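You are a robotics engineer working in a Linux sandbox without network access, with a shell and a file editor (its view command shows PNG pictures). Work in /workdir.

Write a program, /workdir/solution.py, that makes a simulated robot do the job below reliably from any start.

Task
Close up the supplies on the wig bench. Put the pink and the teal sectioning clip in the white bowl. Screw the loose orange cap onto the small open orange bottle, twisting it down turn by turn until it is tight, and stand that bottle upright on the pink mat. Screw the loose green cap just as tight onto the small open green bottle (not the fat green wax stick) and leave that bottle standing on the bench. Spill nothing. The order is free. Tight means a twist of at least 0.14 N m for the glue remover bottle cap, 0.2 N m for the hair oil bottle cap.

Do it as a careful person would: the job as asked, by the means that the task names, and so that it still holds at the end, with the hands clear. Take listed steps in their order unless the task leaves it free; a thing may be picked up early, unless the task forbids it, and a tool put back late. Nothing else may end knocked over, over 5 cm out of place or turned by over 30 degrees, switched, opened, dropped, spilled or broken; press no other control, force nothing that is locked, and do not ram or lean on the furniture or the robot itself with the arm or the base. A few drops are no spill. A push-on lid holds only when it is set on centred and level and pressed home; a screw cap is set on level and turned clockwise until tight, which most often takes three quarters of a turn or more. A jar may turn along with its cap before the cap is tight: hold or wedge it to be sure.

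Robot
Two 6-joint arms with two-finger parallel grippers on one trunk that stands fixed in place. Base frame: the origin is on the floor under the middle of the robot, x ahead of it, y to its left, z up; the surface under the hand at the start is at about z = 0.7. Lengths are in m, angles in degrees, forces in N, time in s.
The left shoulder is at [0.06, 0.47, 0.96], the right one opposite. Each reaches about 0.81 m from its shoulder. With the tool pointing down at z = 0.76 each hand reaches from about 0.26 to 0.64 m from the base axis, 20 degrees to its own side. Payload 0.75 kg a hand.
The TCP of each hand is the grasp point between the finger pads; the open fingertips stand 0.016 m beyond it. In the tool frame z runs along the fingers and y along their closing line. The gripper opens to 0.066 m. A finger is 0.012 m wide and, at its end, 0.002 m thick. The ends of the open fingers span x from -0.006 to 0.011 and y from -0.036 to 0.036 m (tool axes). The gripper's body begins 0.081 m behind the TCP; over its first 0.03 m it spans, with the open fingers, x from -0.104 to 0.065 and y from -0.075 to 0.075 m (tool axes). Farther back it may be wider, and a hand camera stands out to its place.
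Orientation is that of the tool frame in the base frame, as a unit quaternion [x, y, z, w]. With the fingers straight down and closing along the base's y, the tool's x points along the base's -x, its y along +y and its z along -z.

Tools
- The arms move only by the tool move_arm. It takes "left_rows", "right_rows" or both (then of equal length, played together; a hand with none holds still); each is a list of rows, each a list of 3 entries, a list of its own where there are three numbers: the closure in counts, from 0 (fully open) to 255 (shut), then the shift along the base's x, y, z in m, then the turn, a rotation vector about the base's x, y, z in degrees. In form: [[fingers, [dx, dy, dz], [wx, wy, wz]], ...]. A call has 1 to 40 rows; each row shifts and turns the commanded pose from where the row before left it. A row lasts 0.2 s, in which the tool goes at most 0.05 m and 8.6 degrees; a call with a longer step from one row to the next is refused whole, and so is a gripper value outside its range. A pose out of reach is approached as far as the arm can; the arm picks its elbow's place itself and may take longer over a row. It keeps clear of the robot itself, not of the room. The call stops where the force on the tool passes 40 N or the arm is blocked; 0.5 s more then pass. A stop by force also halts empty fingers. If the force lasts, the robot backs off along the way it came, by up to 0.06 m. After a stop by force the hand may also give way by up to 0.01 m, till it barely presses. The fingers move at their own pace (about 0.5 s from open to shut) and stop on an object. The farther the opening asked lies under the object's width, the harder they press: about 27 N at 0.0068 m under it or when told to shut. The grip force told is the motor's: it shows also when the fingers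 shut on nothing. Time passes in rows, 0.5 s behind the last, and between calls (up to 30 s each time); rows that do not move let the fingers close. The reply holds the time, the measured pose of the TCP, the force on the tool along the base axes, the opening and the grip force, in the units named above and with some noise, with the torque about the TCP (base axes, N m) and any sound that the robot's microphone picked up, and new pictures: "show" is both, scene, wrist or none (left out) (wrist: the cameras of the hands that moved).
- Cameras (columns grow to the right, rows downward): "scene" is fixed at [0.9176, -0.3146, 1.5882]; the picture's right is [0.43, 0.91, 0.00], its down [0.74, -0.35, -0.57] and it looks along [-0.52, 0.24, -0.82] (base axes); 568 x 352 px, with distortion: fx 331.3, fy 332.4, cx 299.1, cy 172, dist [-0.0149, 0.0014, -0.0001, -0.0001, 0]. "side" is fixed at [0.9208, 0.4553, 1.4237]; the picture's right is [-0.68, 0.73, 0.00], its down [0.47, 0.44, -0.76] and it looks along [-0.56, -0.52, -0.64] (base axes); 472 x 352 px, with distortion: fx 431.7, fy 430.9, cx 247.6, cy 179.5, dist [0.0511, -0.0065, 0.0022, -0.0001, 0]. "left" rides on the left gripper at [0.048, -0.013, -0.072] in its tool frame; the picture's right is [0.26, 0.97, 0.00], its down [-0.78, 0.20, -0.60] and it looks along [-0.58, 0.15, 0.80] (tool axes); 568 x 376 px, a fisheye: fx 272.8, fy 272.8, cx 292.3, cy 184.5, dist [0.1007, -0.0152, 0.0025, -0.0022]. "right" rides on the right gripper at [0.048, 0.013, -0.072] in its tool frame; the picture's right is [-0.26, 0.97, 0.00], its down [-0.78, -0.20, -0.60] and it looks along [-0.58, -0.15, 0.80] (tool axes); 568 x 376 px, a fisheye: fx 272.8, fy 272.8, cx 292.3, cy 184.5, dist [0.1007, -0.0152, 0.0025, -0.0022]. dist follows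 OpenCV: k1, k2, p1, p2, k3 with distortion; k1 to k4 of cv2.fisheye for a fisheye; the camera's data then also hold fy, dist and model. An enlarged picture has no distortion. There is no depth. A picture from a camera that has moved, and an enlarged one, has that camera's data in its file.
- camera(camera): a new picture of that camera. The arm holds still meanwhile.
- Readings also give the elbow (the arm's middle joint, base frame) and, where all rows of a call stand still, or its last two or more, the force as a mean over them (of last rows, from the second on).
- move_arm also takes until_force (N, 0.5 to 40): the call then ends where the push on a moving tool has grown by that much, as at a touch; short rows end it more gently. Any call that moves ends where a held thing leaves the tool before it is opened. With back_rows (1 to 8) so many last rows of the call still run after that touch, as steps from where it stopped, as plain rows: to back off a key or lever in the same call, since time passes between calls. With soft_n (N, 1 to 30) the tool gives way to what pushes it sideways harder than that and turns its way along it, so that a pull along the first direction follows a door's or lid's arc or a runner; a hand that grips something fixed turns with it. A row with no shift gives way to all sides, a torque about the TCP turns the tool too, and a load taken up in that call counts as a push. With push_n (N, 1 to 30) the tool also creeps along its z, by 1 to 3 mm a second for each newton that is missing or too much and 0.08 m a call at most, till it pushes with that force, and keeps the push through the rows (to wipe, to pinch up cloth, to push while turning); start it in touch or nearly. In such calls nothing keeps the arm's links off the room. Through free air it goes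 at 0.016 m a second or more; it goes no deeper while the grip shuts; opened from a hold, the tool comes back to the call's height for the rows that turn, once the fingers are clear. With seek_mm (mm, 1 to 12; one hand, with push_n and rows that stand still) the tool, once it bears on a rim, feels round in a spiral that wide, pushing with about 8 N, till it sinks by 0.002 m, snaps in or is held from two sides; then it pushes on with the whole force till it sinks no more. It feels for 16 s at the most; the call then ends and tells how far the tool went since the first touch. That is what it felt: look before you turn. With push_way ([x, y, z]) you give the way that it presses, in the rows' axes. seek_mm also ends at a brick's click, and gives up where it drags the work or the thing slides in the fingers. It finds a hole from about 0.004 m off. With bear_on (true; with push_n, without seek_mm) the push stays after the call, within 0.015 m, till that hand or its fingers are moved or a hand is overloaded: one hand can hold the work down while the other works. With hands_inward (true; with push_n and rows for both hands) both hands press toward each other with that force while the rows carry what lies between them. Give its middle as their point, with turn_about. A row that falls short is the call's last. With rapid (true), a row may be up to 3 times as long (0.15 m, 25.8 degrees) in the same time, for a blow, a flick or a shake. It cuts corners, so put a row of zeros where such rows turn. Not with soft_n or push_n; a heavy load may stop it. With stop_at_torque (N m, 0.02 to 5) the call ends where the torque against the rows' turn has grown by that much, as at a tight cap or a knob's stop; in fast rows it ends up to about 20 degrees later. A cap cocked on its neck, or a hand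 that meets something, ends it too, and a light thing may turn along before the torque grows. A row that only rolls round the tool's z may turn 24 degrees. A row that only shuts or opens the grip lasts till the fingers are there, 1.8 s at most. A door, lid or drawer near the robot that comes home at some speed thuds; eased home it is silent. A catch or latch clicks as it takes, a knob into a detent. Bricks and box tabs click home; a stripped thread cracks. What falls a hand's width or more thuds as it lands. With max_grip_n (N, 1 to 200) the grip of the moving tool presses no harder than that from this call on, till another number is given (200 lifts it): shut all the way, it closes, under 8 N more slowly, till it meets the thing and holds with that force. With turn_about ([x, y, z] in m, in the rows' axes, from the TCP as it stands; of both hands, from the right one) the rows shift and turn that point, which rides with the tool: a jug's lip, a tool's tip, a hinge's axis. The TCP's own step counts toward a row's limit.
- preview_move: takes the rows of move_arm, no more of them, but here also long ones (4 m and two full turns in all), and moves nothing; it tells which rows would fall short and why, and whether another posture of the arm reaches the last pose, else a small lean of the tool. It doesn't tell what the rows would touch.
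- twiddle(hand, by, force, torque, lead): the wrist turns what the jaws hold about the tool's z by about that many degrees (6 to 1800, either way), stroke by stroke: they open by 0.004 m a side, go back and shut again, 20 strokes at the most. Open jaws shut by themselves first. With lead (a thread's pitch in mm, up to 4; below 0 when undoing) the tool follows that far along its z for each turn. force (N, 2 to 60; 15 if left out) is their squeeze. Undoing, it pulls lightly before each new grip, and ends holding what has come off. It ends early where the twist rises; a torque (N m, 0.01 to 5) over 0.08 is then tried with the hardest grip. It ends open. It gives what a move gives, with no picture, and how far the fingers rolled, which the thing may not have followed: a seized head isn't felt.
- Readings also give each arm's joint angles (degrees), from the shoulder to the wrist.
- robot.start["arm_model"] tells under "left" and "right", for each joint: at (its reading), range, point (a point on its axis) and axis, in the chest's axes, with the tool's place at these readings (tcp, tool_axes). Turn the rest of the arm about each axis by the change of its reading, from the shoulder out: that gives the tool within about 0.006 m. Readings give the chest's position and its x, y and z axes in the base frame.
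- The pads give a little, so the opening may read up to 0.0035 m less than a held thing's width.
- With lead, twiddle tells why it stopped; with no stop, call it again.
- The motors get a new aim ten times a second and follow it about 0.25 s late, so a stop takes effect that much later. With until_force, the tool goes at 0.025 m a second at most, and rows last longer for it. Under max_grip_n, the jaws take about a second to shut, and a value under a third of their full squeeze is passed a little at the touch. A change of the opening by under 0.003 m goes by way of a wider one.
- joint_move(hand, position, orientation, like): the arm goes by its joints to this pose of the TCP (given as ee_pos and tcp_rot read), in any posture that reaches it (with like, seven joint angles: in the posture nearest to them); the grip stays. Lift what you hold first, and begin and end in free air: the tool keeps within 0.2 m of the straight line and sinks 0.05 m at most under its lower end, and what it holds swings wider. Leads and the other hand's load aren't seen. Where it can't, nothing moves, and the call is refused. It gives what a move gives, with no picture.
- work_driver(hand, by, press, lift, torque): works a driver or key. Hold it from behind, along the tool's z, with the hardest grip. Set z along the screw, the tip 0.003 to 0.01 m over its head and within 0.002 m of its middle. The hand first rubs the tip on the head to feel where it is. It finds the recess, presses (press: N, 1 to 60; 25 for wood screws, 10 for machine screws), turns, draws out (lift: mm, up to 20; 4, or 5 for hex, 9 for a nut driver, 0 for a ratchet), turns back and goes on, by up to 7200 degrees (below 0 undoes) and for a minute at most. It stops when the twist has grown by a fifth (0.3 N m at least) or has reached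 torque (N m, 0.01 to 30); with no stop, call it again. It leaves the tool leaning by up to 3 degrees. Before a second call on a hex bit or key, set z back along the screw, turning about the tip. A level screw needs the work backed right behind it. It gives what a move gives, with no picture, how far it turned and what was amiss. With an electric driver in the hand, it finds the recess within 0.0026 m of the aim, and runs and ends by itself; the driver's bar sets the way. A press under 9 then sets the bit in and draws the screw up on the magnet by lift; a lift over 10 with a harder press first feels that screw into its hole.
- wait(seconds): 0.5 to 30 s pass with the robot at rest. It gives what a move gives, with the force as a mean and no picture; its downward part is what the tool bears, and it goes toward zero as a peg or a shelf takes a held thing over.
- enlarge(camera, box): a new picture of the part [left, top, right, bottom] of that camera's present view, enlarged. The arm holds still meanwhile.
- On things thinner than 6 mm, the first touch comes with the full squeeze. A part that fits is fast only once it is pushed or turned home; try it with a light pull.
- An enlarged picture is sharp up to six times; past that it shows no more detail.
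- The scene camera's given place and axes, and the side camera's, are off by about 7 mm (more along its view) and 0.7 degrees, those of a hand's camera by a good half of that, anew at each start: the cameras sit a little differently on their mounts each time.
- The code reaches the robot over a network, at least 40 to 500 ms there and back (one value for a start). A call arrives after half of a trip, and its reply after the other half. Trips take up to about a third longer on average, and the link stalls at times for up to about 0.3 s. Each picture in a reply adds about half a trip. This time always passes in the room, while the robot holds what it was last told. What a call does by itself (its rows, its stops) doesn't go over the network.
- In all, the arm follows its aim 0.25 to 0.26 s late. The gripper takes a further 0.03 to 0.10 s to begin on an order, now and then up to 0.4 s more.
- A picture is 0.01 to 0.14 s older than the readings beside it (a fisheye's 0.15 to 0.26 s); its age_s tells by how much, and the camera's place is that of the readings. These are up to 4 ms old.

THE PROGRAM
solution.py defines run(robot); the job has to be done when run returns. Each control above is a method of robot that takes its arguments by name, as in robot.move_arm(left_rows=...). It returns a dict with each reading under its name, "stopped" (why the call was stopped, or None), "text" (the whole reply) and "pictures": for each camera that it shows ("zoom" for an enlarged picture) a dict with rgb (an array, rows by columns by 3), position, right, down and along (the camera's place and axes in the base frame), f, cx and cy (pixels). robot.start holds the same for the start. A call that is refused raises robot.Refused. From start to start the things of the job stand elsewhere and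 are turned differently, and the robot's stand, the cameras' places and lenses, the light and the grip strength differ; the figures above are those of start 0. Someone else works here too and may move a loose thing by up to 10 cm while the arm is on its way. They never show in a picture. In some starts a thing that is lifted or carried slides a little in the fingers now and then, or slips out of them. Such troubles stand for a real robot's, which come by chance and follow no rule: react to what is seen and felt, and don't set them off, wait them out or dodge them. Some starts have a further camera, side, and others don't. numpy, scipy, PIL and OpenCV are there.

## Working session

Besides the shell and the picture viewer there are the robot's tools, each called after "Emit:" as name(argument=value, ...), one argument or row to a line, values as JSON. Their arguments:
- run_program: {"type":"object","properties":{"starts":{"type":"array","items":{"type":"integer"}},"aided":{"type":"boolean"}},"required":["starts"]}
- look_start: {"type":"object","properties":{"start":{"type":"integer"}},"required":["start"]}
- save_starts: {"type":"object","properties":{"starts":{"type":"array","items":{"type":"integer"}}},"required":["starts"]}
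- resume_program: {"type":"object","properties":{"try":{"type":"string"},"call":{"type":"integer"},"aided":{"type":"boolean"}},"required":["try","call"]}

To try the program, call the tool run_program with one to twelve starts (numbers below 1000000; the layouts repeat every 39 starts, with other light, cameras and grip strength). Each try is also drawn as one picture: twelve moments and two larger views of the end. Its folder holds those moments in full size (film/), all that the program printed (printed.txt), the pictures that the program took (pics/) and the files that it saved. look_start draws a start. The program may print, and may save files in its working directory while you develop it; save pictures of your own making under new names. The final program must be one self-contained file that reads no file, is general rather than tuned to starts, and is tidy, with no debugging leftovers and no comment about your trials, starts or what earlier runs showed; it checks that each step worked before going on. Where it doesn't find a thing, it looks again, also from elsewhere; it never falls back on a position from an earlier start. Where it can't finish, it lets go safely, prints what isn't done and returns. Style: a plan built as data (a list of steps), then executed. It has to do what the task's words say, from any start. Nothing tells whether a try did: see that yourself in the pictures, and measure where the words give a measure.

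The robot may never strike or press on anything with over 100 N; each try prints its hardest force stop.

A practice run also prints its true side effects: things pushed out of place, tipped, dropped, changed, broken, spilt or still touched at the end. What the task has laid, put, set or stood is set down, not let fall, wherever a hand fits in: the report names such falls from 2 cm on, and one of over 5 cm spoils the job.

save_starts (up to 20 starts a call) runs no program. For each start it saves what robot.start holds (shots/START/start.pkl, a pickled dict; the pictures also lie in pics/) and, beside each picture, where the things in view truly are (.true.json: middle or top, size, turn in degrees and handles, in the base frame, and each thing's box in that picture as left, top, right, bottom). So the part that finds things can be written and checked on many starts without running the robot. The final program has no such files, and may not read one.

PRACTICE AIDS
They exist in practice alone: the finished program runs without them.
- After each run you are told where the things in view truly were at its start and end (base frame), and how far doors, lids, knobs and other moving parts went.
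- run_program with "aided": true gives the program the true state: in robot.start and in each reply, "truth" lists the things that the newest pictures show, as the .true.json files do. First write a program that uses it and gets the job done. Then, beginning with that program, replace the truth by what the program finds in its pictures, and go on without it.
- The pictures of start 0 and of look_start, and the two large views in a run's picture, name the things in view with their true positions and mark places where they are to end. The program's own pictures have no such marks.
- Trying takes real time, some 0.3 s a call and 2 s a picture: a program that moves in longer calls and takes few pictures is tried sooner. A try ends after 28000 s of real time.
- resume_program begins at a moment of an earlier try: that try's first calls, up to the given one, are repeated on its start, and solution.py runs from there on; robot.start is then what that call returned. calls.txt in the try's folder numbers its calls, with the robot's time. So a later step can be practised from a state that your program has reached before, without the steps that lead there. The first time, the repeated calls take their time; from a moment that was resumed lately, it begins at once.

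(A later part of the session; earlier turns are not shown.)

```bash
cd /workdir && ls && ls src dev exp runs && wc -l src/*.py && cat exp/e9.py
```

```text
__pycache__
cache
dev
exp
pics
runs
shots
solution.py
src
start0
view
dev:
aims.py
b.sh
boxpose.py
build.py
cam0.py
common.py
dbg.py
dump.py
ed.py
ev1.py
ev2.py
fits.py
k.py
kin0.py
kin1.py
kin2.py
kin3.py
lagfit.py
lags.py
lib0.py
mkviews.py
pics.py
pl1.py
pl2.py
rd.py
reg0.py
replay.py
runner.py
sol.py
solw.py
spies.py
t.sh
t_cap.py
t_carve.py
t_clip.py
t_find.py
t_hold.py
t_ortho.py
t_shape.py
t_station.py
t_station2.py
t_z.py
wrap.py
x.sh
xrig.py

exp:
e1.py
e2.py
e3.py
e4.py
e5.py
e6.py
e7.py
e8.py
e9.py

runs:
003_start0
004_start0
004_start12
004_start25
005_start0
006_start0
007_start0
008_start0
009_start0
010_start0
011_start0
012_start0
013_start0
014_start0
015_start0
016_start1
017_start1
018_start0
018_start1
018_start12
019_start1
020_start0
020_start1
020_start12
021_start1

src:
10_base.py
20_view.py
30_bench.py
35_things.py
40_arm.py
50_eyes.py
60_planner.py
70_worker.py
80_plan.py
  158 src/10_base.py
  261 src/20_view.py
  150 src/30_bench.py
  116 src/35_things.py
  301 src/40_arm.py
  159 src/50_eyes.py
  207 src/60_planner.py
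  281 src/70_worker.py
   58 src/80_plan.py
 1691 total

import sys as _s
def run(robot):
    LOG.clear(); LOG.append(('start',{},robot.start)); note(robot.start); _F[0]=open('trace.txt','w')
    class U(_pk.Unpickler):
        def find_class(s,m,n): return globals()[n] if m=='solw' else super().find_class(m,n)
    W=U(open('/workdir/cache/W705.pkl','rb')).load(); tw,ho=W.arms; link=tw.link; link.robot=robot; link.readings=robot.start
    cap,bottle=tw.held,ho.held; cap.shape=CAP; bottle.shape=BOTTLE
    R=about_z(bearing(cap.pose.R[:,0])); g=np.random.default_rng(1); rad=heading(tw.azimuth(cap.pose.p)); tan=np.cross(UP,rad)
    def rel():
        link.call('enlarge',camera='right',box=[250,200,350,300]); a,b=T[TN['green cap']],T[TN['green bottle']]; d=np.array(a['centre'])-b['centre']+[0,0,.0385]
        return '(%.1f %.1f %.0f) t%s/%s b%s'%(d@rad*1e3,d@tan*1e3,d[2]*1e3,a['tilt'],b['tilt'],b['centre'])
    at=lambda h,o=0: Pose(bottle.pose.along(h).p+o,R)@tw.load.inverse()
    try:
      for k,mode in enumerate('AAAAAABBBBBBSSSS'):
        for _ in range(2):
            tw.settle(at(.109)); seen=W.eyes.cap_over(ho,cap); tw.load=tw.pose().inverse()@Pose(bottle.pose(seen.p),cap.pose.R)
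            if norm(seen.p[:2])<.002: break
        o=[(0,0),(-2,0),(2,0),(0,2),(0,-2),(-1,0)][k%6]
        tw.settle(at(.096,(o[0]*rad+o[1]*tan)/1e3),.001,.04); s0=rel(); z=[]
        if mode=='S':
            d=link.call('move_arm',left_rows=[[255,[0,0,0],[0,0,0]]]*10,push_n=6,seek_mm=5)
            z=[round((tw.pose()@tw.load).p[2]*1e3-bottle.pose.p[2]*1e3,1)]
            print([l for l in d['text'].split('\n') if not l.startswith(('left_','right_','chest','truth'))])
            s1=rel(); q0=tw.inverse(tw.reading())
            tw.send([tw.aim.shifted(.05*UP)]); print('lag',(tw.inverse(tw.aim)-tw.inverse(tw.reading())).round(1),(tw.inverse(tw.reading())-q0).round(1))
            q=tw.inverse(tw.reading()); tw.aim=tw.forward(q+np.choose(q>q0,joint_lags(q)))
        else:
            tw.glide(tw.pose().shifted(-.001*UP),free=False); a=tw.aim; amp={'A':(.5,1.4),'B':(.9,2.2)}[mode]
            for c in range(4):
                aims=[]
                for j in range(1,9):
                    u=(c*8+j)/32; v=(amp[0]+(amp[1]-amp[0])*u)*heading(j*45.)
                    aims.append(a.along(-HAND).nudged(np.r_[0,0,-16*u,v]).along(HAND))
                tw.send(aims); z.append(round((cap.pose.p[2]-bottle.pose.p[2])*1e3,1))
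            tw.send([a.shifted(-.016*UP)]); s1=rel()
        print(mode,o,s0,'>',np.array(z),s1)
    finally: _pk.dump(LOG,open('log.pkl','wb'))
```

```bash
cd /workdir && cat src/10_base.py src/20_view.py
```

```text
"""Close up the supplies on the wig bench.

The job is built as a list of steps (make_plan) and then executed (run). The scene camera gives a
map of the bench top. Every picture of a hand camera is matched against that map, which tells where
the hand truly is; things are found by colour and measured by their outlines.
"""
import copy
import itertools
import re
from dataclasses import dataclass, replace
from typing import Callable

import cv2
import numpy as np
from scipy.optimize import least_squares
from scipy.spatial import cKDTree
from scipy.spatial.transform import Rotation

BENCH = 0.70
UP = np.array([0.0, 0.0, 1.0])

CAP_RADIUS, CAP_BORE, CAP_HEIGHT = 0.0118, 0.0099, 0.016
BOTTLE_RADIUS, BOTTLE_HEIGHT = 0.0172, 0.093
LABEL_BOTTOM, LABEL_TOP = 0.009, 0.0562
COLLAR_RADIUS, COLLAR_HEIGHT = 0.0117, 0.0767
NECK_RADIUS, NECK_FOOT, MOUTH_RADIUS = 0.0096, 0.0782, 0.0079
BOWL_RADIUS, BOWL_FOOT_RADIUS, BOWL_HEIGHT = 0.0655, 0.047, 0.057
CLIP_BACK_WIDTH = 0.013
# From a clip's handle to its tip: the place along it, the height of its back and the width of its underside.
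CLIP_SECTIONS = [(-0.055, 0.0216, 0.014), (-0.026, 0.013, 0.0146), (-0.008, 0.013, 0.015), (0.0246, 0.0092, 0.011),
                 (0.0553, 0.0034, 0.0082)]
MAT_HEIGHT = 0.003
SEATED, SCREWED = 0.0835, 0.081  # height of the cap's rim on the bottle

FULL_OPENING = 0.066
FINGERTIP = 0.016


class Trouble(Exception):
    """A step did not work out; it may be tried again."""


# ---------------------------------------------------------------- geometry

def turn(vector):
    """Rotation matrix of a rotation vector in degrees."""
    return Rotation.from_rotvec(vector, degrees=True).as_matrix()


def turn_of(matrix):
    return Rotation.from_matrix(matrix).as_rotvec(degrees=True)


def about_y(angle):
    c, s = np.cos(np.radians(angle)), np.sin(np.radians(angle))
    return np.array([[c, 0, s], [0, 1, 0], [-s, 0, c]])


def about_z(angle):
    c, s = np.cos(np.radians(angle)), np.sin(np.radians(angle))
    return np.array([[c, -s, 0], [s, c, 0], [0, 0, 1]])


def heading(angle):
    """Level unit vector(s) at an angle in degrees."""
    a = np.radians(angle)
    return np.stack([np.cos(a), np.sin(a), np.zeros_like(a)], -1)


def bearing(vector):
    return np.degrees(np.arctan2(vector[..., 1], vector[..., 0]))


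def wrap(angle, period=360.0):
    return (angle + period / 2) % period - period / 2


def norm(vector):
    return np.linalg.norm(vector, axis=-1)


def unit(vector):
    return vector / (norm(vector)[..., None] + 1e-12)


def apart(a, b):
    """Distance seen from above."""
    return norm((a - b)[..., :2])


def over(point, height):
    """The point at that height over the bench."""
    return np.array([point[0], point[1], BENCH + height])


def tilt_of(axis):
    return np.degrees(np.arccos(np.clip(axis[2], -1, 1)))


def first(entry):
    return entry[0]


def lattice(*axes):
    return np.array(list(itertools.product(*axes)), float)


def span(half, step):
    return np.arange(-half, half + step / 2, step)


def ring(radius, heights, angles=range(0, 360, 30)):
    return np.array([radius * heading(float(angle)) + height * UP for angle in angles for height in heights])


def filled(corners):
    """Points all through the convex body with these corners."""
    starts, ends = np.triu_indices(len(corners), 1)
    return np.linspace(corners[starts], corners[ends], 7).reshape(-1, 3)


@dataclass(eq=False)
class Pose:
    p: np.ndarray
    R: np.ndarray

    def __matmul__(self, other):
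        return Pose(self.p + self.R @ other.p, self.R @ other.R)

    def __call__(self, points):
        return self.p + np.asarray(points) @ self.R.T

    def inverse(self):
        return Pose(-self.R.T @ self.p, self.R.T)

    def shifted(self, shift):
        return Pose(self.p + shift, self.R)

    def nudged(self, change):
        """Shifted by change[:3] (mm) and turned by change[3:] (degrees)."""
        return Pose(self.p + change[:3] / 1000, turn(change[3:]) @ self.R)

    def change_to(self, other):
        return np.r_[1000 * (other.p - self.p), turn_of(other.R @ self.R.T)]

    def along(self, distance):
        """Shifted along its own z."""
        return self.shifted(distance * self.R[:, 2])

    def rolled(self, angle):
        """Turned about its own z."""
        return Pose(self.p, self.R @ about_z(angle))


def upright(point, yaw=0.0):
    return Pose(np.array(point, float), about_z(yaw))


# ---------------------------------------------------------------- pictures

WOOD_CHROMA = np.array([0.13, -0.11], np.float32)
# Hue angle, its tolerance and the least saturation, in the plane of log(R/G) and log(B/G).
HUES = {"orange": (298, 18, 0.38), "green": (214, 18, 0.19), "teal": (178, 17, 0.16), "pink": (27, 22, 0.22)}


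def blur(image, sigma):
    return cv2.GaussianBlur(image, (0, 0), sigma)


def shrink(image, factor):
    return image if factor == 1 else cv2.resize(image, None, fx=1 / factor, fy=1 / factor, interpolation=cv2.INTER_AREA)


def erode(mask, size):
    return cv2.erode(mask.astype(np.uint8), np.ones((size, size), np.uint8)) > 0


def opened(mask, size):
    return cv2.morphologyEx(mask.astype(np.uint8), cv2.MORPH_OPEN, np.ones((size, size), np.uint8))


def pick(image, pixels):
    """The image's values at fractional pixels; zero outside it."""
    flat = pixels.reshape(-1, 2).astype(np.float32)
    padded = np.resize(flat, (len(flat) // 512 + 1, 512, 2))
    values = cv2.remap(image, padded, None, cv2.INTER_LINEAR)
    return values.reshape((-1,) + image.shape[2:])[:len(flat)].reshape(pixels.shape[:-1] + image.shape[2:])


class View:
    """A picture with its camera. `free` is 1 where the robot does not hide the scene."""

    def __init__(self, picture, camera=None):
        self.camera = camera
        axes = np.array([picture["right"], picture["down"], picture["along"]], float).T
        self.pose = Pose(np.array(picture["position"], float), Rotation.from_matrix(axes).as_matrix())
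        self.focal = np.array([picture["f"], picture.get("fy", picture["f"])])
        self.centre = np.array([picture["cx"], picture["cy"]])
        self.model, self.dist = picture.get("model"), picture.get("dist")
        self.rgb = np.asarray(picture["rgb"])
        red, green, blue = cv2.split(np.log(blur(self.rgb.astype(np.float32), 0.6) + 20))
        self.tones = cv2.merge([(red + green + blue) / 3, red - green, blue - green])
        self.wood = np.array([5.0, *WOOD_CHROMA], np.float32)
        self.free = np.zeros(self.rgb.shape[:2], np.float32)
        self.free[2:-2, 2:-2] = 1
        if self.model == "fisheye":
            rows, columns = np.indices(self.free.shape)
            self.free[np.hypot(columns - self.centre[0], rows - self.centre[1]) > 1.15 * self.focal[0]] = 0

    def project(self, points):
        local = (points - self.pose.p) @ self.pose.R
        k = self.dist
        if self.model == "fisheye":
            radius = np.hypot(local[..., 0], local[..., 1]) + 1e-12
            angle = np.minimum(np.arctan2(radius, local[..., 2]), 1.5)
            flat = local[..., :2] * (angle * np.polyval([*k[::-1], 1], angle ** 2) / radius)[..., None]
        else:
            flat = np.clip(local[..., :2] / np.maximum(local[..., 2:], 1e-3), -20, 20)
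            if k is not None:
                x, y = flat[..., 0], flat[..., 1]
                square = np.minimum(x * x + y * y, 2)
                gain = np.polyval([k[4], k[1], k[0], 1], square)
                flat = np.stack([x * gain + 2 * k[2] * x * y + k[3] * (square + 2 * x * x),
                                 y * gain + 2 * k[3] * x * y + k[2] * (square + 2 * y * y)], -1)
        return flat * self.focal + self.centre

    def scale(self, point):
        """Pixels per metre at that point."""
        return self.focal[0] / norm(point - self.pose.p)

    def sees(self, points):
        return pick(self.free, self.project(points)) > 0.99

    def hide(self, points, margin=0.0):
        """Marks the convex body round these points as hiding the scene."""
        points = points[(points - self.pose.p) @ self.pose.R[:, 2] > 0.005]
        if len(points) > 2:
            hull = cv2.convexHull(np.round(self.project(points)).astype(np.int32))
            cv2.fillConvexPoly(self.free, hull, 0)
            cv2.polylines(self.free, [hull], True, 0, 1 + int(2 * margin * self.scale(points.mean(0))))

    def without(self, things, margin=0.003):
        view = copy.copy(self)
        view.free = self.free.copy()
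        for thing in things:
            view.hide(thing.points(), margin)
        return view

    def strength(self, colour):
        """How much of that colour each pixel has."""
        light = self.tones[..., 0] - self.wood[0]
        if colour in ("light", "dark"):
            return light if colour == "light" else -light
        chroma = self.tones[..., 1:] - self.wood[1:] + WOOD_CHROMA
        along, across = (chroma @ heading(HUES[colour][0] + a)[:2].astype(np.float32) for a in (0, 90))
        return np.maximum(along - 0.5 * np.abs(across), 0)

    def mask(self, colour):
        """1 where a pixel has that colour, else 0."""
        light = self.tones[..., 0] - self.wood[0]
        chroma = self.tones[..., 1:] - self.wood[1:] + WOOD_CHROMA
        if colour == "white":
            found = (norm(chroma) < 0.1) & (light > -0.15)
        elif colour == "wood":
            found = (norm(chroma - WOOD_CHROMA) < 0.085) & (light > -0.5)
        elif colour == "plain":
            found = self.mask("white") + self.mask("wood") > 0
        else:
            hue, tolerance, saturation = HUES[colour]
            found = (np.abs(wrap(bearing(chroma) - hue)) < tolerance) & (norm(chroma) > saturation)
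        return found.astype(np.float32)


# ---------------------------------------------------------------- outlines
# An outline is a list of (points, tangents, outward directions, colour inside), in the thing's frame.

def arc(radius, height, angles, colour, outward=None):
    radial = heading(angles)
    out = radial if outward is None else np.broadcast_to(outward, radial.shape)
    return radius * radial + height * UP, heading(angles + 90), out, colour


def segment(start, end, outward, colour, count=10):
    points = np.linspace(start, end, count)
    return points, np.broadcast_to(unit(points[-1] - points[0]), points.shape), \
        np.broadcast_to(outward, points.shape), colour


def flanks(radius, bottom, top, eye, colour):
    """The two sides of an upright cylinder as the eye sees them."""
    half = np.degrees(np.arccos(min(radius / norm(eye[:2]), 1)))
    sides = heading(bearing(eye) + np.array([-half, half]))
    return [segment(radius * side + bottom * UP, radius * side + top * UP, side, colour) for side in sides]


def cap_outline(colour, eye):
    near, around = bearing(eye) + np.linspace(-75, 75, 21), np.arange(0.0, 360, 12)
    return [arc(CAP_RADIUS - 0.0003, CAP_HEIGHT - 0.0002, near + (180 if eye[2] > CAP_HEIGHT else 0), colour, UP),
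            *flanks(CAP_RADIUS, 0.001, CAP_HEIGHT - 0.001, eye, colour),
            arc(CAP_RADIUS, 0, near + (0 if eye[2] > 0 else 180), colour, -UP),
            *([arc(CAP_BORE, 0, around, "light", -heading(around))] if eye[2] < 0 else [])]


def body_outline(colour, eye):
    near = bearing(eye) + np.linspace(-60, 60, 17)
    return [arc(BOTTLE_RADIUS, LABEL_BOTTOM, near, colour, -UP), arc(BOTTLE_RADIUS, LABEL_TOP, near, colour, UP),
            *flanks(BOTTLE_RADIUS, LABEL_BOTTOM + 0.003, LABEL_TOP - 0.008, eye, colour),
            arc(COLLAR_RADIUS, COLLAR_HEIGHT, bearing(eye) + np.linspace(-75, 75, 17), colour,
                UP if eye[2] < COLLAR_HEIGHT else -UP)]


def bottle_outline(colour, eye):
    near, around = bearing(eye) + np.linspace(-75, 75, 17), np.arange(0.0, 360, 12)
    if eye[2] < COLLAR_HEIGHT:
        return body_outline(colour, eye) + [arc(NECK_RADIUS, BOTTLE_HEIGHT, near, "light", UP)]
    return body_outline(colour, eye) + [arc(NECK_RADIUS, NECK_FOOT, near, colour, UP),
                                        arc(MOUTH_RADIUS, BOTTLE_HEIGHT, around, "light", -heading(around))]


def closed_outline(colour, eye):
    cap = cap_outline(colour, eye - SCREWED * UP)
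    return body_outline(colour, eye) + [(points + SCREWED * UP, *rest) for points, *rest in cap[:3]]


def bowl_outline(colour, eye):
    return [arc(BOWL_RADIUS, BOWL_HEIGHT - 0.0005, np.arange(0.0, 360, 5), "light")]


def clip_corners(side):
    """The upper and the lower edge of one side of a clip."""
    x, height, width = np.transpose(CLIP_SECTIONS)
    return np.c_[x, np.full_like(x, side * CLIP_BACK_WIDTH / 2), height], np.c_[x, side * width / 2, np.zeros_like(x)]


def clip_outline(colour, eye):
    parts = []
    for side in (-1, 1):
        upper, lower = clip_corners(side)
        spread = [side * (edge - eye)[:, 1:2] / (eye - edge)[:, 2:] for edge in (upper, lower)]
        rim = np.where(spread[0] > spread[1], upper, lower)
        parts += [segment(start, end, [0, side, 0], colour, 5) for start, end in zip(rim, rim[1:])]
    for index, end in ((0, -1), (-1, 1)):
        x, _, z = (upper if end * (upper[index, 0] - eye[0]) > 0 else lower)[index]
        parts.append(segment([x, -0.004, z], [x, 0.004, z], [end, 0, 0], colour, 6))
    return parts


FINGER_EDGES = [((0.0094, 0.0031, 0.0135), (0.0131, 0.0099, -0.0040), (1, 0, 0)),
                ((0.0070, -0.0005, 0.0158), (0.0, -0.0005, 0.0158), (0, -1, 0)),
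                ((-0.0014, -0.0002, 0.0135), (-0.0098, 0.0021, -0.0100), (0, -1, 0))]


def finger_outline(colour, eye):
    """The ends of the fully open fingers."""
    inner = np.array([0, FULL_OPENING / 2, 0])
    return [segment((start + inner) * side, (end + inner) * side, outward * side, colour)
            for start, end, outward in np.array(FINGER_EDGES) for side in ([1, 1, 1], [1, -1, 1])]


def find_edges(view, outline, pose, reach, channels):
    """For each visible outline point: the point, the edge's pixel near it, its normal and its contrast."""
    found = []
    for points, tangents, outward, colour in outline:
        if colour not in channels:
            channels[colour] = blur(view.strength(colour), 0.8)
        pixels = view.project(pose(points))
        normals = unit(view.project(pose(points + 1e-4 * tangents)) - pixels)[:, ::-1] * [1, -1]
        normals *= np.sign(((view.project(pose(points + 1e-4 * outward)) - pixels) * normals).sum(1))[:, None]
        half = max(reach * view.scale(pose.p), 2.5)
        steps = span(half, 0.25)
        line = pixels[:, None] + steps[:, None] * normals[:, None]
        inside, outside = (pick(channels[colour], line + side * normals[:, None]) for side in (-1.5, 1.5))
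        fall = inside - outside
        best = (fall * (1 - 0.4 * (steps / half) ** 2)).argmax(1)
        index = np.arange(len(points))
        seen = pick(view.free, pixels) > 0.99
        found.append([part[seen] for part in (points, line[index, best], normals, fall[index, best])])
    return [np.concatenate(part) for part in zip(*found)]


def search_outline(view, outline, pose, leeway):
    """The shift (mm), within twice the leeway, that gives the outline the most contrast."""
    shares = lattice(*[np.linspace(-1, 1, 2 * int(way) + 1) * (way >= 1) for way in leeway])
    shifts, contrast = 2 * shares * leeway, np.zeros(len(shares))
    for points, _, outward, colour in outline:
        channel = blur(view.strength(colour), max(0.0005 * view.scale(pose.p), 0.8))
        inner, outer = (view.project(pose(points + side * outward) + shifts[:, None] / 1000) for side in (-0.0012, 0.0012))
        fall = np.clip(pick(channel, inner) - pick(channel, outer), -0.3, 0.3)
        contrast += (fall * pick(view.free, outer) * view.sees(pose(points))).sum(1)
    return shifts[np.argmax(contrast * (1 - 0.1 * norm(shares) ** 2))]


def fit_outline(view, outline, colour, pose, leeway, tolerance=0.0006):
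    """Moves the pose, within its leeway (mm and degrees), till the outline lies on the picture's edges.

    The edges may all lie a little outside or inside. Returns the pose and the share of the outline found.
    """
    leeway, channels, support = np.maximum(leeway, 1e-3), {}, 0.0
    shift = search_outline(view, outline(colour, pose.inverse()(view.pose.p)), pose, leeway[:3])
    slack = max(tolerance / 2 * view.scale(pose.p), 0.6)
    x = np.r_[shift / leeway[:3], np.zeros(4)]
    for share in (1, 0.6, 0.35, 0.2, 0.2):
        now = pose.nudged(x[:6] * leeway)
        points, edges, normals, contrast = find_edges(
            view, outline(colour, now.inverse()(view.pose.p)), now, 0.004 * share, channels)
        weight = np.clip((contrast - 0.02) / 0.05, 0, 1)
        if weight.sum() < 8:
            return pose, 0.0

        def misses(y):
            return ((view.project(pose.nudged(y[:6] * leeway)(points)) - edges) * normals).sum(1) / slack + 0.3 * y[6]

        for softness in (6, 3, 1.5) if share > 0.5 else (2, 1):
            trust = 0.5 * np.sqrt(weight / (1 + (misses(x) / softness / max(1, 4 * share)) ** 2))
            x = least_squares(lambda y: np.r_[trust * misses(y), y], x, method="lm", max_nfev=30).x
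        support = np.mean(weight * (np.abs(misses(x)) < 2))
    return pose.nudged(x[:6] * leeway), support
```

Emit:
resume_program(
  try="020_start0",
  call=704,
  aided=true,
)

```text
start 0: the program crashed; ended at 936 s after 4 calls; force stops 1, the hardest at 40 N; side effects: hair oil is still touched; hair oil/cap is still touched; hair oil/cap does not stay where it was left; picture: runs/022_start0/film.png
truly, at the start (base frame, m): sectioning clip middle [0.275, 0.185, 0.705], turned 26.0 degrees; tint bowl middle [0.267, -0.042, 0.729], turned -1.0 degrees; sectioning clip middle [0.384, -0.232, 0.705], turned 88.0 degrees; glue remover bottle middle [0.525, 0.075, 0.746], turned 12.0 degrees; heat mat top [0.63, -0.17, 0.703], turned 82.0 degrees; hair oil bottle middle [0.445, 0.014, 0.746], turned 90.0 degrees; pink clip jaw middle [0.275, 0.185, 0.712], turned to -0.0 degrees (shut 0.0, open 28.0); teal clip jaw middle [0.384, -0.233, 0.712], turned to -0.0 degrees (shut 0.0, open 28.0); black clip jaw middle [0.518, 0.31, 0.712], turned to -0.0 degrees (shut 0.0, open 28.0); sectioning clip middle [0.519, 0.31, 0.705], turned -1.0 degrees; wax stick cap middle [0.66, 0.28, 0.806], turned -78.0 degrees; hot comb cord middle [0.47, -0.325, 0.717]; glue remover bottle cap middle [0.59, 0.13, 0.708], turned -90.0 degrees; green hair wax stick middle [0.66, 0.28, 0.758], turned -78.0 degrees; hair oil bottle cap middle [0.58, 0.05, 0.708], turned -90.0 degrees; hot comb dial middle [0.501, -0.375, 0.732], turned to 0.0 degrees (shut 0.0, open 240.0)
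truly, at the end (base frame, m): sectioning clip middle [0.257, -0.022, 0.735], turned -1.0 degrees; tint bowl middle [0.267, -0.04, 0.729], turned -2.0 degrees; sectioning clip middle [0.263, -0.049, 0.734], turned 15.0 degrees; glue remover bottle middle [0.618, -0.22, 0.749], turned -44.0 degrees; heat mat top [0.63, -0.17, 0.703], turned 82.0 degrees; hair oil bottle middle [0.462, 0.039, 0.747], turned 78.0 degrees; hair oil bottle cap middle [0.464, 0.038, 0.829], turned -82.0 degrees; pink clip jaw middle [0.259, -0.023, 0.741], turned to -0.0 degrees (shut 0.0, open 28.0); teal clip jaw middle [0.262, -0.043, 0.737], turned to -0.0 degrees (shut 0.0, open 28.0); silicone heat mat middle [0.63, -0.17, 0.701], turned 82.0 degrees; black clip jaw middle [0.518, 0.31, 0.712], turned to -0.0 degrees (shut 0.0, open 28.0); sectioning clip middle [0.519, 0.31, 0.705], turned -1.0 degrees; wax stick cap middle [0.66, 0.28, 0.806], turned -78.0 degrees; green hair wax stick middle [0.66, 0.28, 0.758], turned -78.0 degrees; green wax stick twist base middle [0.66, 0.28, 0.706], turned to -0.0 degrees (shut 0.0, open 540.0); edge brush middle [0.766, -0.105, 0.708], turned -80.0 degrees
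truly, parts that move: pink clip jaw turns from 0 (shut) to 28 (open) degrees: -0 at the start, -0 to -0 on the way, -0 at the end; teal clip jaw turns from 0 (shut) to 28 (open) degrees: -0 at the start, -0 to -0 on the way, -0 at the end; black clip jaw turns from 0 (shut) to 28 (open) degrees: -0 at the start, -0 to -0 on the way, -0 at the end; hot comb dial turns from 0 (shut) to 240 (open) degrees: 0 at the start, 0 to 0 on the way, 0 at the end; dryer switch slides from 0 (shut) to 12 (open) mm: 0 at the start, 0 to 0 on the way, 0 at the end; green wax stick twist base turns from 0 (shut) to 540 (open) degrees: -0 at the start, -0 to -0 on the way, -0 at the end; tweezers arm turns from 0 (shut) to 6 (open) degrees: -0 at the start, -0 to -0 on the way, -0 at the end
Traceback (most recent call last):
  File "solution.py", line 1781, in run
    tw.settle(at(.096,(o[0]*rad+o[1]*tan)/1e3),.001,.04); s0=rel(); z=[]
    ~~~~~~~~~^^^^^^^^^^^^^^^^^^^^^^^^^^^^^^^^^^^^^^^^^^^
  File "solution.py", line 1730, in g
    try: r=f(s,*a,**k)
           ~^^^^^^^^^^
  File "solution.py", line 928, in settle
    self.glide(goal, speed)
    ~~~~~~~~~~^^^^^^^^^^^^^
  File "solution.py", line 907, in glide
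    raise Trouble(f"the {self.side} hand met something")
<run_path>.Trouble: the left hand met something
```

```bash
cd /workdir && cat src/30_bench.py src/35_things.py
```

```text
# ---------------------------------------------------------------- the bench map

CELL = 0.0015
LEVELS = (8, 4, 2, 1)
TALLEST = 0.13
TRUNK_FRONT, TRUNK_TOP, TRUNK_MARGIN = 0.161, 0.821, 0.017


def texture(tones, valid):
    """Band-passed tones of even contrast."""
    weight = valid.astype(np.float32)[..., None]
    fine, coarse = (blur(tones * weight, s) / (blur(weight, s)[..., None] + 1e-4) for s in (1.2, 3.6))
    band = (fine - coarse) * weight
    power = blur((band * band).sum(2), 3.6) / (blur(weight, 3.6) + 1e-4)
    return band / np.sqrt(power + 1.5e-5)[..., None]


class Bench:
    """The bench top as seen from above: its texture, its extent, and what lies and stands on it."""

    def __init__(self):
        x, y = np.meshgrid(0.11 + CELL * np.arange(544), -0.84 + CELL * np.arange(1120), indexing="ij")
        points = np.dstack([x, y, np.full_like(x, BENCH)]).astype(np.float32)
        self.points = {level: shrink(points, level) for level in LEVELS}
        self.total = {level: np.zeros_like(self.points[level]) for level in LEVELS}
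        self.weight = {level: np.zeros_like(self.points[level][..., :1]) for level in LEVELS}
        self.ground = self.points[4]
        self.heights = np.full(self.ground.shape[:2], TALLEST, np.float32)
        self.top = np.zeros(self.heights.shape, np.uint8)
        self.votes = {name: np.zeros_like(self.heights) for name in ("all", "plain", "pink", "cord")}

    def flatten(self, view, level, window):
        """The view's tones on a window of the map, and where they are valid."""
        finer = max(level // 2, 1)
        points = self.points[finer][tuple(slice(a // finer, b // finer) for a, b in window)]
        pixels = view.project(points).astype(np.float32)
        steep = apart(points, view.pose.p) < 3 * (view.pose.p[2] - BENCH)
        tones, free = (cv2.remap(image, pixels, None, cv2.INTER_LINEAR) for image in (view.tones, view.free))
        return shrink(tones, level // finer), shrink(free * steep, level // finer) > 0.99

    def window(self, view):
        """The rows and columns of the map that the view shows, or None."""
        whole = [(0, size) for size in self.points[1].shape[:2]]
        cells = np.argwhere(self.flatten(view, 8, whole)[1]) * 8
        if len(cells) < 30:
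            return None
        return [(max(low - 16, 0), min(high + 24, size)) for low, high, (_, size) in zip(cells.min(0), cells.max(0), whole)]

    def wood_tone(self, view, middle):
        points = self.ground[(apart(self.ground, middle) < 0.3) & view.sees(self.ground)]
        tones = pick(view.tones, view.project(points))
        tones = tones[tones[:, 0] > 4.4]
        return np.median(tones, 0) if len(tones) > 100 else view.wood

    def add(self, view):
        """Takes the view's texture into the map; bare wood counts most."""
        window = self.window(view)
        for level in LEVELS if window else ():
            tones, valid = self.flatten(view, level, window)
            wooden = (norm(tones[..., 1:] - view.wood[1:]) < 0.06) & (np.abs(tones[..., 0] - view.wood[0]) < 0.3)
            weight = (valid * (0.2 + blur(wooden.astype(np.float32), 3) ** 2))[..., None]
            part = tuple(slice(a // level, b // level) for a, b in window)
            self.total[level][part] += weight * texture(tones, valid)
            self.weight[level][part] += weight

    def register(self, view):
        """Corrects the view's pose by matching it to the map. Returns the share and the points that match."""
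        window, start, share, matched = self.window(view), view.pose, 0.0, None
        prior = np.diag(1 / np.square([20, 20, 20, 4, 4, 4]))
        for level, rounds in zip(LEVELS, (7, 4, 4, 3) if window else ()):
            part = tuple(slice(a // level, b // level) for a, b in window)
            known = self.weight[level][part][..., 0] > 0
            mapped = self.total[level][part] / (self.weight[level][part] + 1e-6)
            mapped /= np.sqrt(blur((mapped ** 2).sum(2), 4) + 0.05)[..., None]
            for _ in range(rounds):
                tones, valid = self.flatten(view, level, window)
                valid &= known
                shown = texture(tones, valid)
                both, old, new = (blur(a.sum(2) * valid, 4) for a in (mapped * shown, mapped ** 2, shown ** 2))
                alike = np.clip(both / np.sqrt(old * new + 1e-4) + (0.5 if level == 8 else 0), 0, 1)
                weight = (alike if level == 8 else alike ** 2 / (1.1 - alike)) * erode(valid, 5) / 60
                used = weight > 3e-4
                rays = (self.points[level][part][used] - view.pose.p)[:, None]
                dx, dy = (slope[used] for slope in np.gradient((mapped + shown) / 2, CELL * level, axis=(0, 1)))
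                shift = np.stack([dx, dy, -(dx * rays[..., 0] + dy * rays[..., 1]) / rays[..., 2]], -1)
                jacobian = np.concatenate([shift / 1000, np.radians(np.cross(rays, shift))], -1).reshape(-1, 6)
                weighted = jacobian.T * np.repeat(weight[used], 3)
                so_far = start.change_to(view.pose)
                view.pose = view.pose.nudged(np.linalg.solve(
                    weighted @ jacobian + prior, weighted @ (shown - mapped)[used].ravel() - prior @ so_far))
            share = np.sum(valid & (alike > 0.6)) / max(valid.sum(), 3000)
            matched = self.points[level][part][erode(valid & (alike > 0.5), 21)]
        return share, matched

    def extend(self, points):
        """Notes that these points lie on the bench top, which is convex."""
        cells = np.r_[np.argwhere(self.top)[:, ::-1], self.cells(points)].astype(np.int32)
        if len(cells):
            cv2.fillConvexPoly(self.top, cv2.convexHull(cells), 1)

    def learn(self, view, things):
        """Notes what else than these things the view shows. What it looks through, to wood or mat, is free."""
        view = view.without(things)
        clear = erode((view.mask("wood") + opened(view.mask("pink"), 15)) * view.free, 3).astype(np.float32)
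        for height in np.arange(0, TALLEST, 0.01):
            unsure = self.heights > height
            through = pick(clear, view.project(self.ground[unsure] + (height + 0.003) * UP)) > 0.99
            self.heights[unsure] = np.where(through, height, self.heights[unsure])
        for thing in things:
            self.heights[apart(self.ground, thing.pose.p) < thing.shape.radius + 0.025] = 0
        pixels = view.project(self.points[2] + 0.003 * UP)
        seen = shrink(pick(view.free, pixels), 2) > 0.99
        seen &= apart(self.ground, view.pose.p) < 1.7 * (view.pose.p[2] - BENCH)
        weight = seen / np.maximum(norm(self.ground - view.pose.p), 0.2) ** 2
        lines = cv2.morphologyEx(pick(view.strength("dark"), pixels), cv2.MORPH_TOPHAT, np.ones((5, 5), np.uint8))
        lines = (lines > 0.3) & erode(pick(view.free, pixels) > 0.99, 3)
        shares = {"all": np.ones_like(lines), "cord": ~erode(~lines, 3),
                  **{colour: pick(view.mask(colour), pixels) for colour in ("plain", "pink")}}
        for name, votes in self.votes.items():
            votes += weight * shrink(shares[name].astype(np.float32), 2) - 0.2 * seen * votes

    def cells(self, points):
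        """Where points lie on `ground`, as pixels."""
        return (points - self.ground[0, 0])[..., 1::-1] / (4 * CELL)

    def covered(self):
        return (self.votes["plain"] < 0.6 * self.votes["all"]) | (self.votes["cord"] > 0.35 * self.votes["all"])

    def tall_points(self):
        tall = np.where(self.ground[..., 0] < TRUNK_FRONT + TRUNK_MARGIN, TALLEST, self.heights * opened(self.heights > 0.025, 2))
        return np.concatenate([self.ground[tall > height] + height * UP for height in np.arange(0.005, TALLEST, 0.02)])

    def low_points(self):
        return self.ground[self.covered()] + 0.003 * UP

    def depth(self, region):
        """How far each cell lies inside the region."""
        return 4 * CELL * cv2.distanceTransform(np.pad(region, 1).astype(np.uint8), cv2.DIST_L2, 5)[1:-1, 1:-1]

    def bare(self):
        """For each cell, the radius of the bare bench round it."""
        return np.minimum(self.depth(~self.covered()), self.depth(self.top) - 0.01)

    def mat(self):
        """For each cell, how far it lies inside the mat, the largest pink patch."""
        depth = self.depth(self.votes["pink"] > 0.5 * self.votes["all"])
        count, labels = cv2.connectedComponents((depth > 0.026).astype(np.uint8))
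        return depth * (labels == max(range(1, count), key=lambda label: np.sum(labels == label), default=-1))


# ---------------------------------------------------------------- the things

@dataclass(eq=False)
class Shape:
    """A kind of thing. Its frame has the origin in the middle of the underside; a clip's x runs to its tip.

    probes are groups of (points, colour or None for its own, wanted) that tell it in a picture; for
    round things their x points to the camera. balls (x, y, z, radius) stand for it when it is carried.
    """
    name: str
    outline: Callable
    points: np.ndarray
    probes: list
    balls: np.ndarray = None
    width: float = 0.0
    opening: float = FULL_OPENING
    tolerance: float = 0.0007

    def __post_init__(self):
        self.radius, self.height = norm(self.points[:, :2]).max(), self.points[:, 2].max()


CAP = Shape(
    "cap", cap_outline, ring(CAP_RADIUS, (0, CAP_HEIGHT / 2, CAP_HEIGHT)),
    [(np.r_[ring(0.007, [CAP_HEIGHT], range(0, 360, 60)), ring(0.009, [0.007], (-40, 0, 40))], None, True),
     (ring(0.019, [0], (-40, 0, 40)), None, False),
     (ring(0.019, [CAP_HEIGHT + 0.003], (140, 180, 220)), None, False),
     *[(ring(0.019, [0.008], (side * 65, side * 90, side * 115)), None, False) for side in (-1, 1)],
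     (np.r_[ring(0.026, [0], range(-90, 91, 30)), ring(0.026, [CAP_HEIGHT], range(90, 271, 30))], "plain", True)],
    balls=np.array([[0, 0, 0.008, 0.014]]), width=2 * CAP_RADIUS, opening=0.044)
BOTTLE = Shape(
    "bottle", bottle_outline, np.r_[ring(BOTTLE_RADIUS, np.linspace(0, 0.068, 6)), CAP.points + SCREWED * UP],
    [(ring(BOTTLE_RADIUS - 0.002, (0.018, 0.028, 0.038, 0.047), (-40, 0, 40)), None, True),
     (ring(BOTTLE_RADIUS - 0.002, [0.066], (-50, -17, 17, 50)), "white", True),
     (np.r_[ring(0.025, (0.015, 0.04), (-90, 90)), ring(0.023, [0], (-45, 0, 45))], None, False),
     (ring(0.012, (0.106, 0.116), (120, 180, 240)), None, False)],
    balls=lattice([0], [0], (0.014, 0.036, 0.058, 0.08), [0.019]), width=2 * BOTTLE_RADIUS, opening=0.06)
CLOSED_BOTTLE, BOTTLE_BODY = replace(BOTTLE, outline=closed_outline), replace(BOTTLE, outline=body_outline)
BOWL = Shape(
    "bowl", bowl_outline,
    np.concatenate([ring(radius, [height], range(0, 360, 10))
                    for radius, height in np.linspace((BOWL_FOOT_RADIUS, 0), (BOWL_RADIUS, BOWL_HEIGHT), 5)]),
    [(np.r_[ring(0.056, [BOWL_HEIGHT], range(0, 360, 20)), ring(0.03, [0.04], range(0, 360, 60))], None, True),
     (ring(0.075, [BOWL_HEIGHT], range(80, 281, 20)), None, False),
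     (ring(0.085, [0], range(-60, 61, 20)), "wood", True)],
    tolerance=0.0018)
CLIP = Shape(
    "clip", clip_outline, filled(np.concatenate([*clip_corners(-1), *clip_corners(1)])),
    [*[(lattice(np.linspace(0, end * 0.048, 7), [0], [0.009]), None, True) for end in (-1, 1)],
     *[(lattice(span(0.048, 0.016), [side * 0.024], [0.008]), None, False) for side in (-1, 1)],
     *[(lattice((end * 0.075, end * 0.087), [0], [0.008]), None, False) for end in (-1, 1)],
     (lattice(span(0.048, 0.024), (-0.028, 0.028), [0.008]), "plain", True)],
    balls=lattice(span(0.045, 0.015), [0], [0.009], [0.013]), width=0.015, opening=0.032, tolerance=0.0009)


@dataclass(eq=False)
class Thing:
    colour: str
    shape: Shape
    pose: Pose = None  # None till it is found
    base: "Thing" = None  # what it has been put in or on
    snags: tuple = ()  # the places along it where a cord crosses it

    def __str__(self):
        return f"the {self.colour} {self.shape.name}"

    def points(self):
        return self.pose(self.shape.points)

    def drop(self):
        """Notes that it is to be looked for on the bench under its last place."""
        self.pose, self.base = upright(over(self.pose.p, 0), bearing(self.pose.R[:, 0])), None

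    def candidates(self, views, spots):
        """The likeliest places for it among the spots, as (score, pose), the best first."""
        colours = {colour or self.colour for _, colour, _ in self.shape.probes}
        masks = [{colour: view.mask(colour) for colour in colours} for view in views]
        middle = spots + self.shape.probes[0][0][0, 2] * UP
        hints = sum(pick(mask[self.colour] * view.free, view.project(middle)) for view, mask in zip(views, masks))
        spots = spots[hints > 0.3 * np.maximum(sum(view.sees(middle) for view in views), 1)]
        yaws = np.arange(0.0, 180, 5) if self.shape is CLIP else np.zeros(1)
        spots, yaws = np.repeat(spots, len(yaws), 0), np.tile(yaws, len(spots))
        scores = np.ones(len(spots))
        for local, colour, wanted in self.shape.probes:
            hits, seen = 0.0, 0.0
            for view, mask in zip(views, masks):
                angles = (yaws if self.shape is CLIP else bearing(view.pose.p - spots))[:, None]
                pixels = view.project(spots[:, None] + local[:, :1] * heading(angles)
                                      + local[:, 1:2] * heading(angles + 90) + local[:, 2:] * UP)
                free, coloured = pick(view.free, pixels), pick(mask[colour or self.colour], pixels)
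                hits, seen = hits + free * (coloured if wanted else 1 - coloured), seen + free
            scores *= ((hits + (0.025 if wanted else 0.04)) / (seen + 0.05)).mean(1) ** (0.6 if colour else 1)
            spots, yaws, scores = (part[scores > 0.15] for part in (spots, yaws, scores))
        found = []
        while len(scores) and len(found) < 3:
            best = scores.argmax()
            found.append((scores[best], upright(spots[best], yaws[best])))
            others = (apart(spots, spots[best]) > 0.06) & (scores > 0.5 * found[0][0])
            spots, yaws, scores = (part[others] for part in (spots, yaws, scores))
        return found

    def fit(self, view, pose, leeway):
        """Its pose in the view, near the given one, and the share of its outline found."""
        shape, starts = self.shape, [pose]
        if shape is CLIP:
            starts, leeway = [pose, pose.rolled(180)], (*leeway[:3], 0, 0, 6)
        fits = [fit_outline(view, shape.outline, self.colour, start, leeway, shape.tolerance) for start in starts]
        return max(fits, key=lambda fit: fit[1])

    def snags_in(self, view, pose):
        beside = lattice(span(0.054, 0.002), (-0.017, 0.017), [0.008])
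        pixels = view.project(pose(beside))
        dark = pick(view.strength("dark"), pixels)
        return beside[(dark > np.median(dark) + 0.5) & (pick(view.free, pixels) > 0.99), 0]
```

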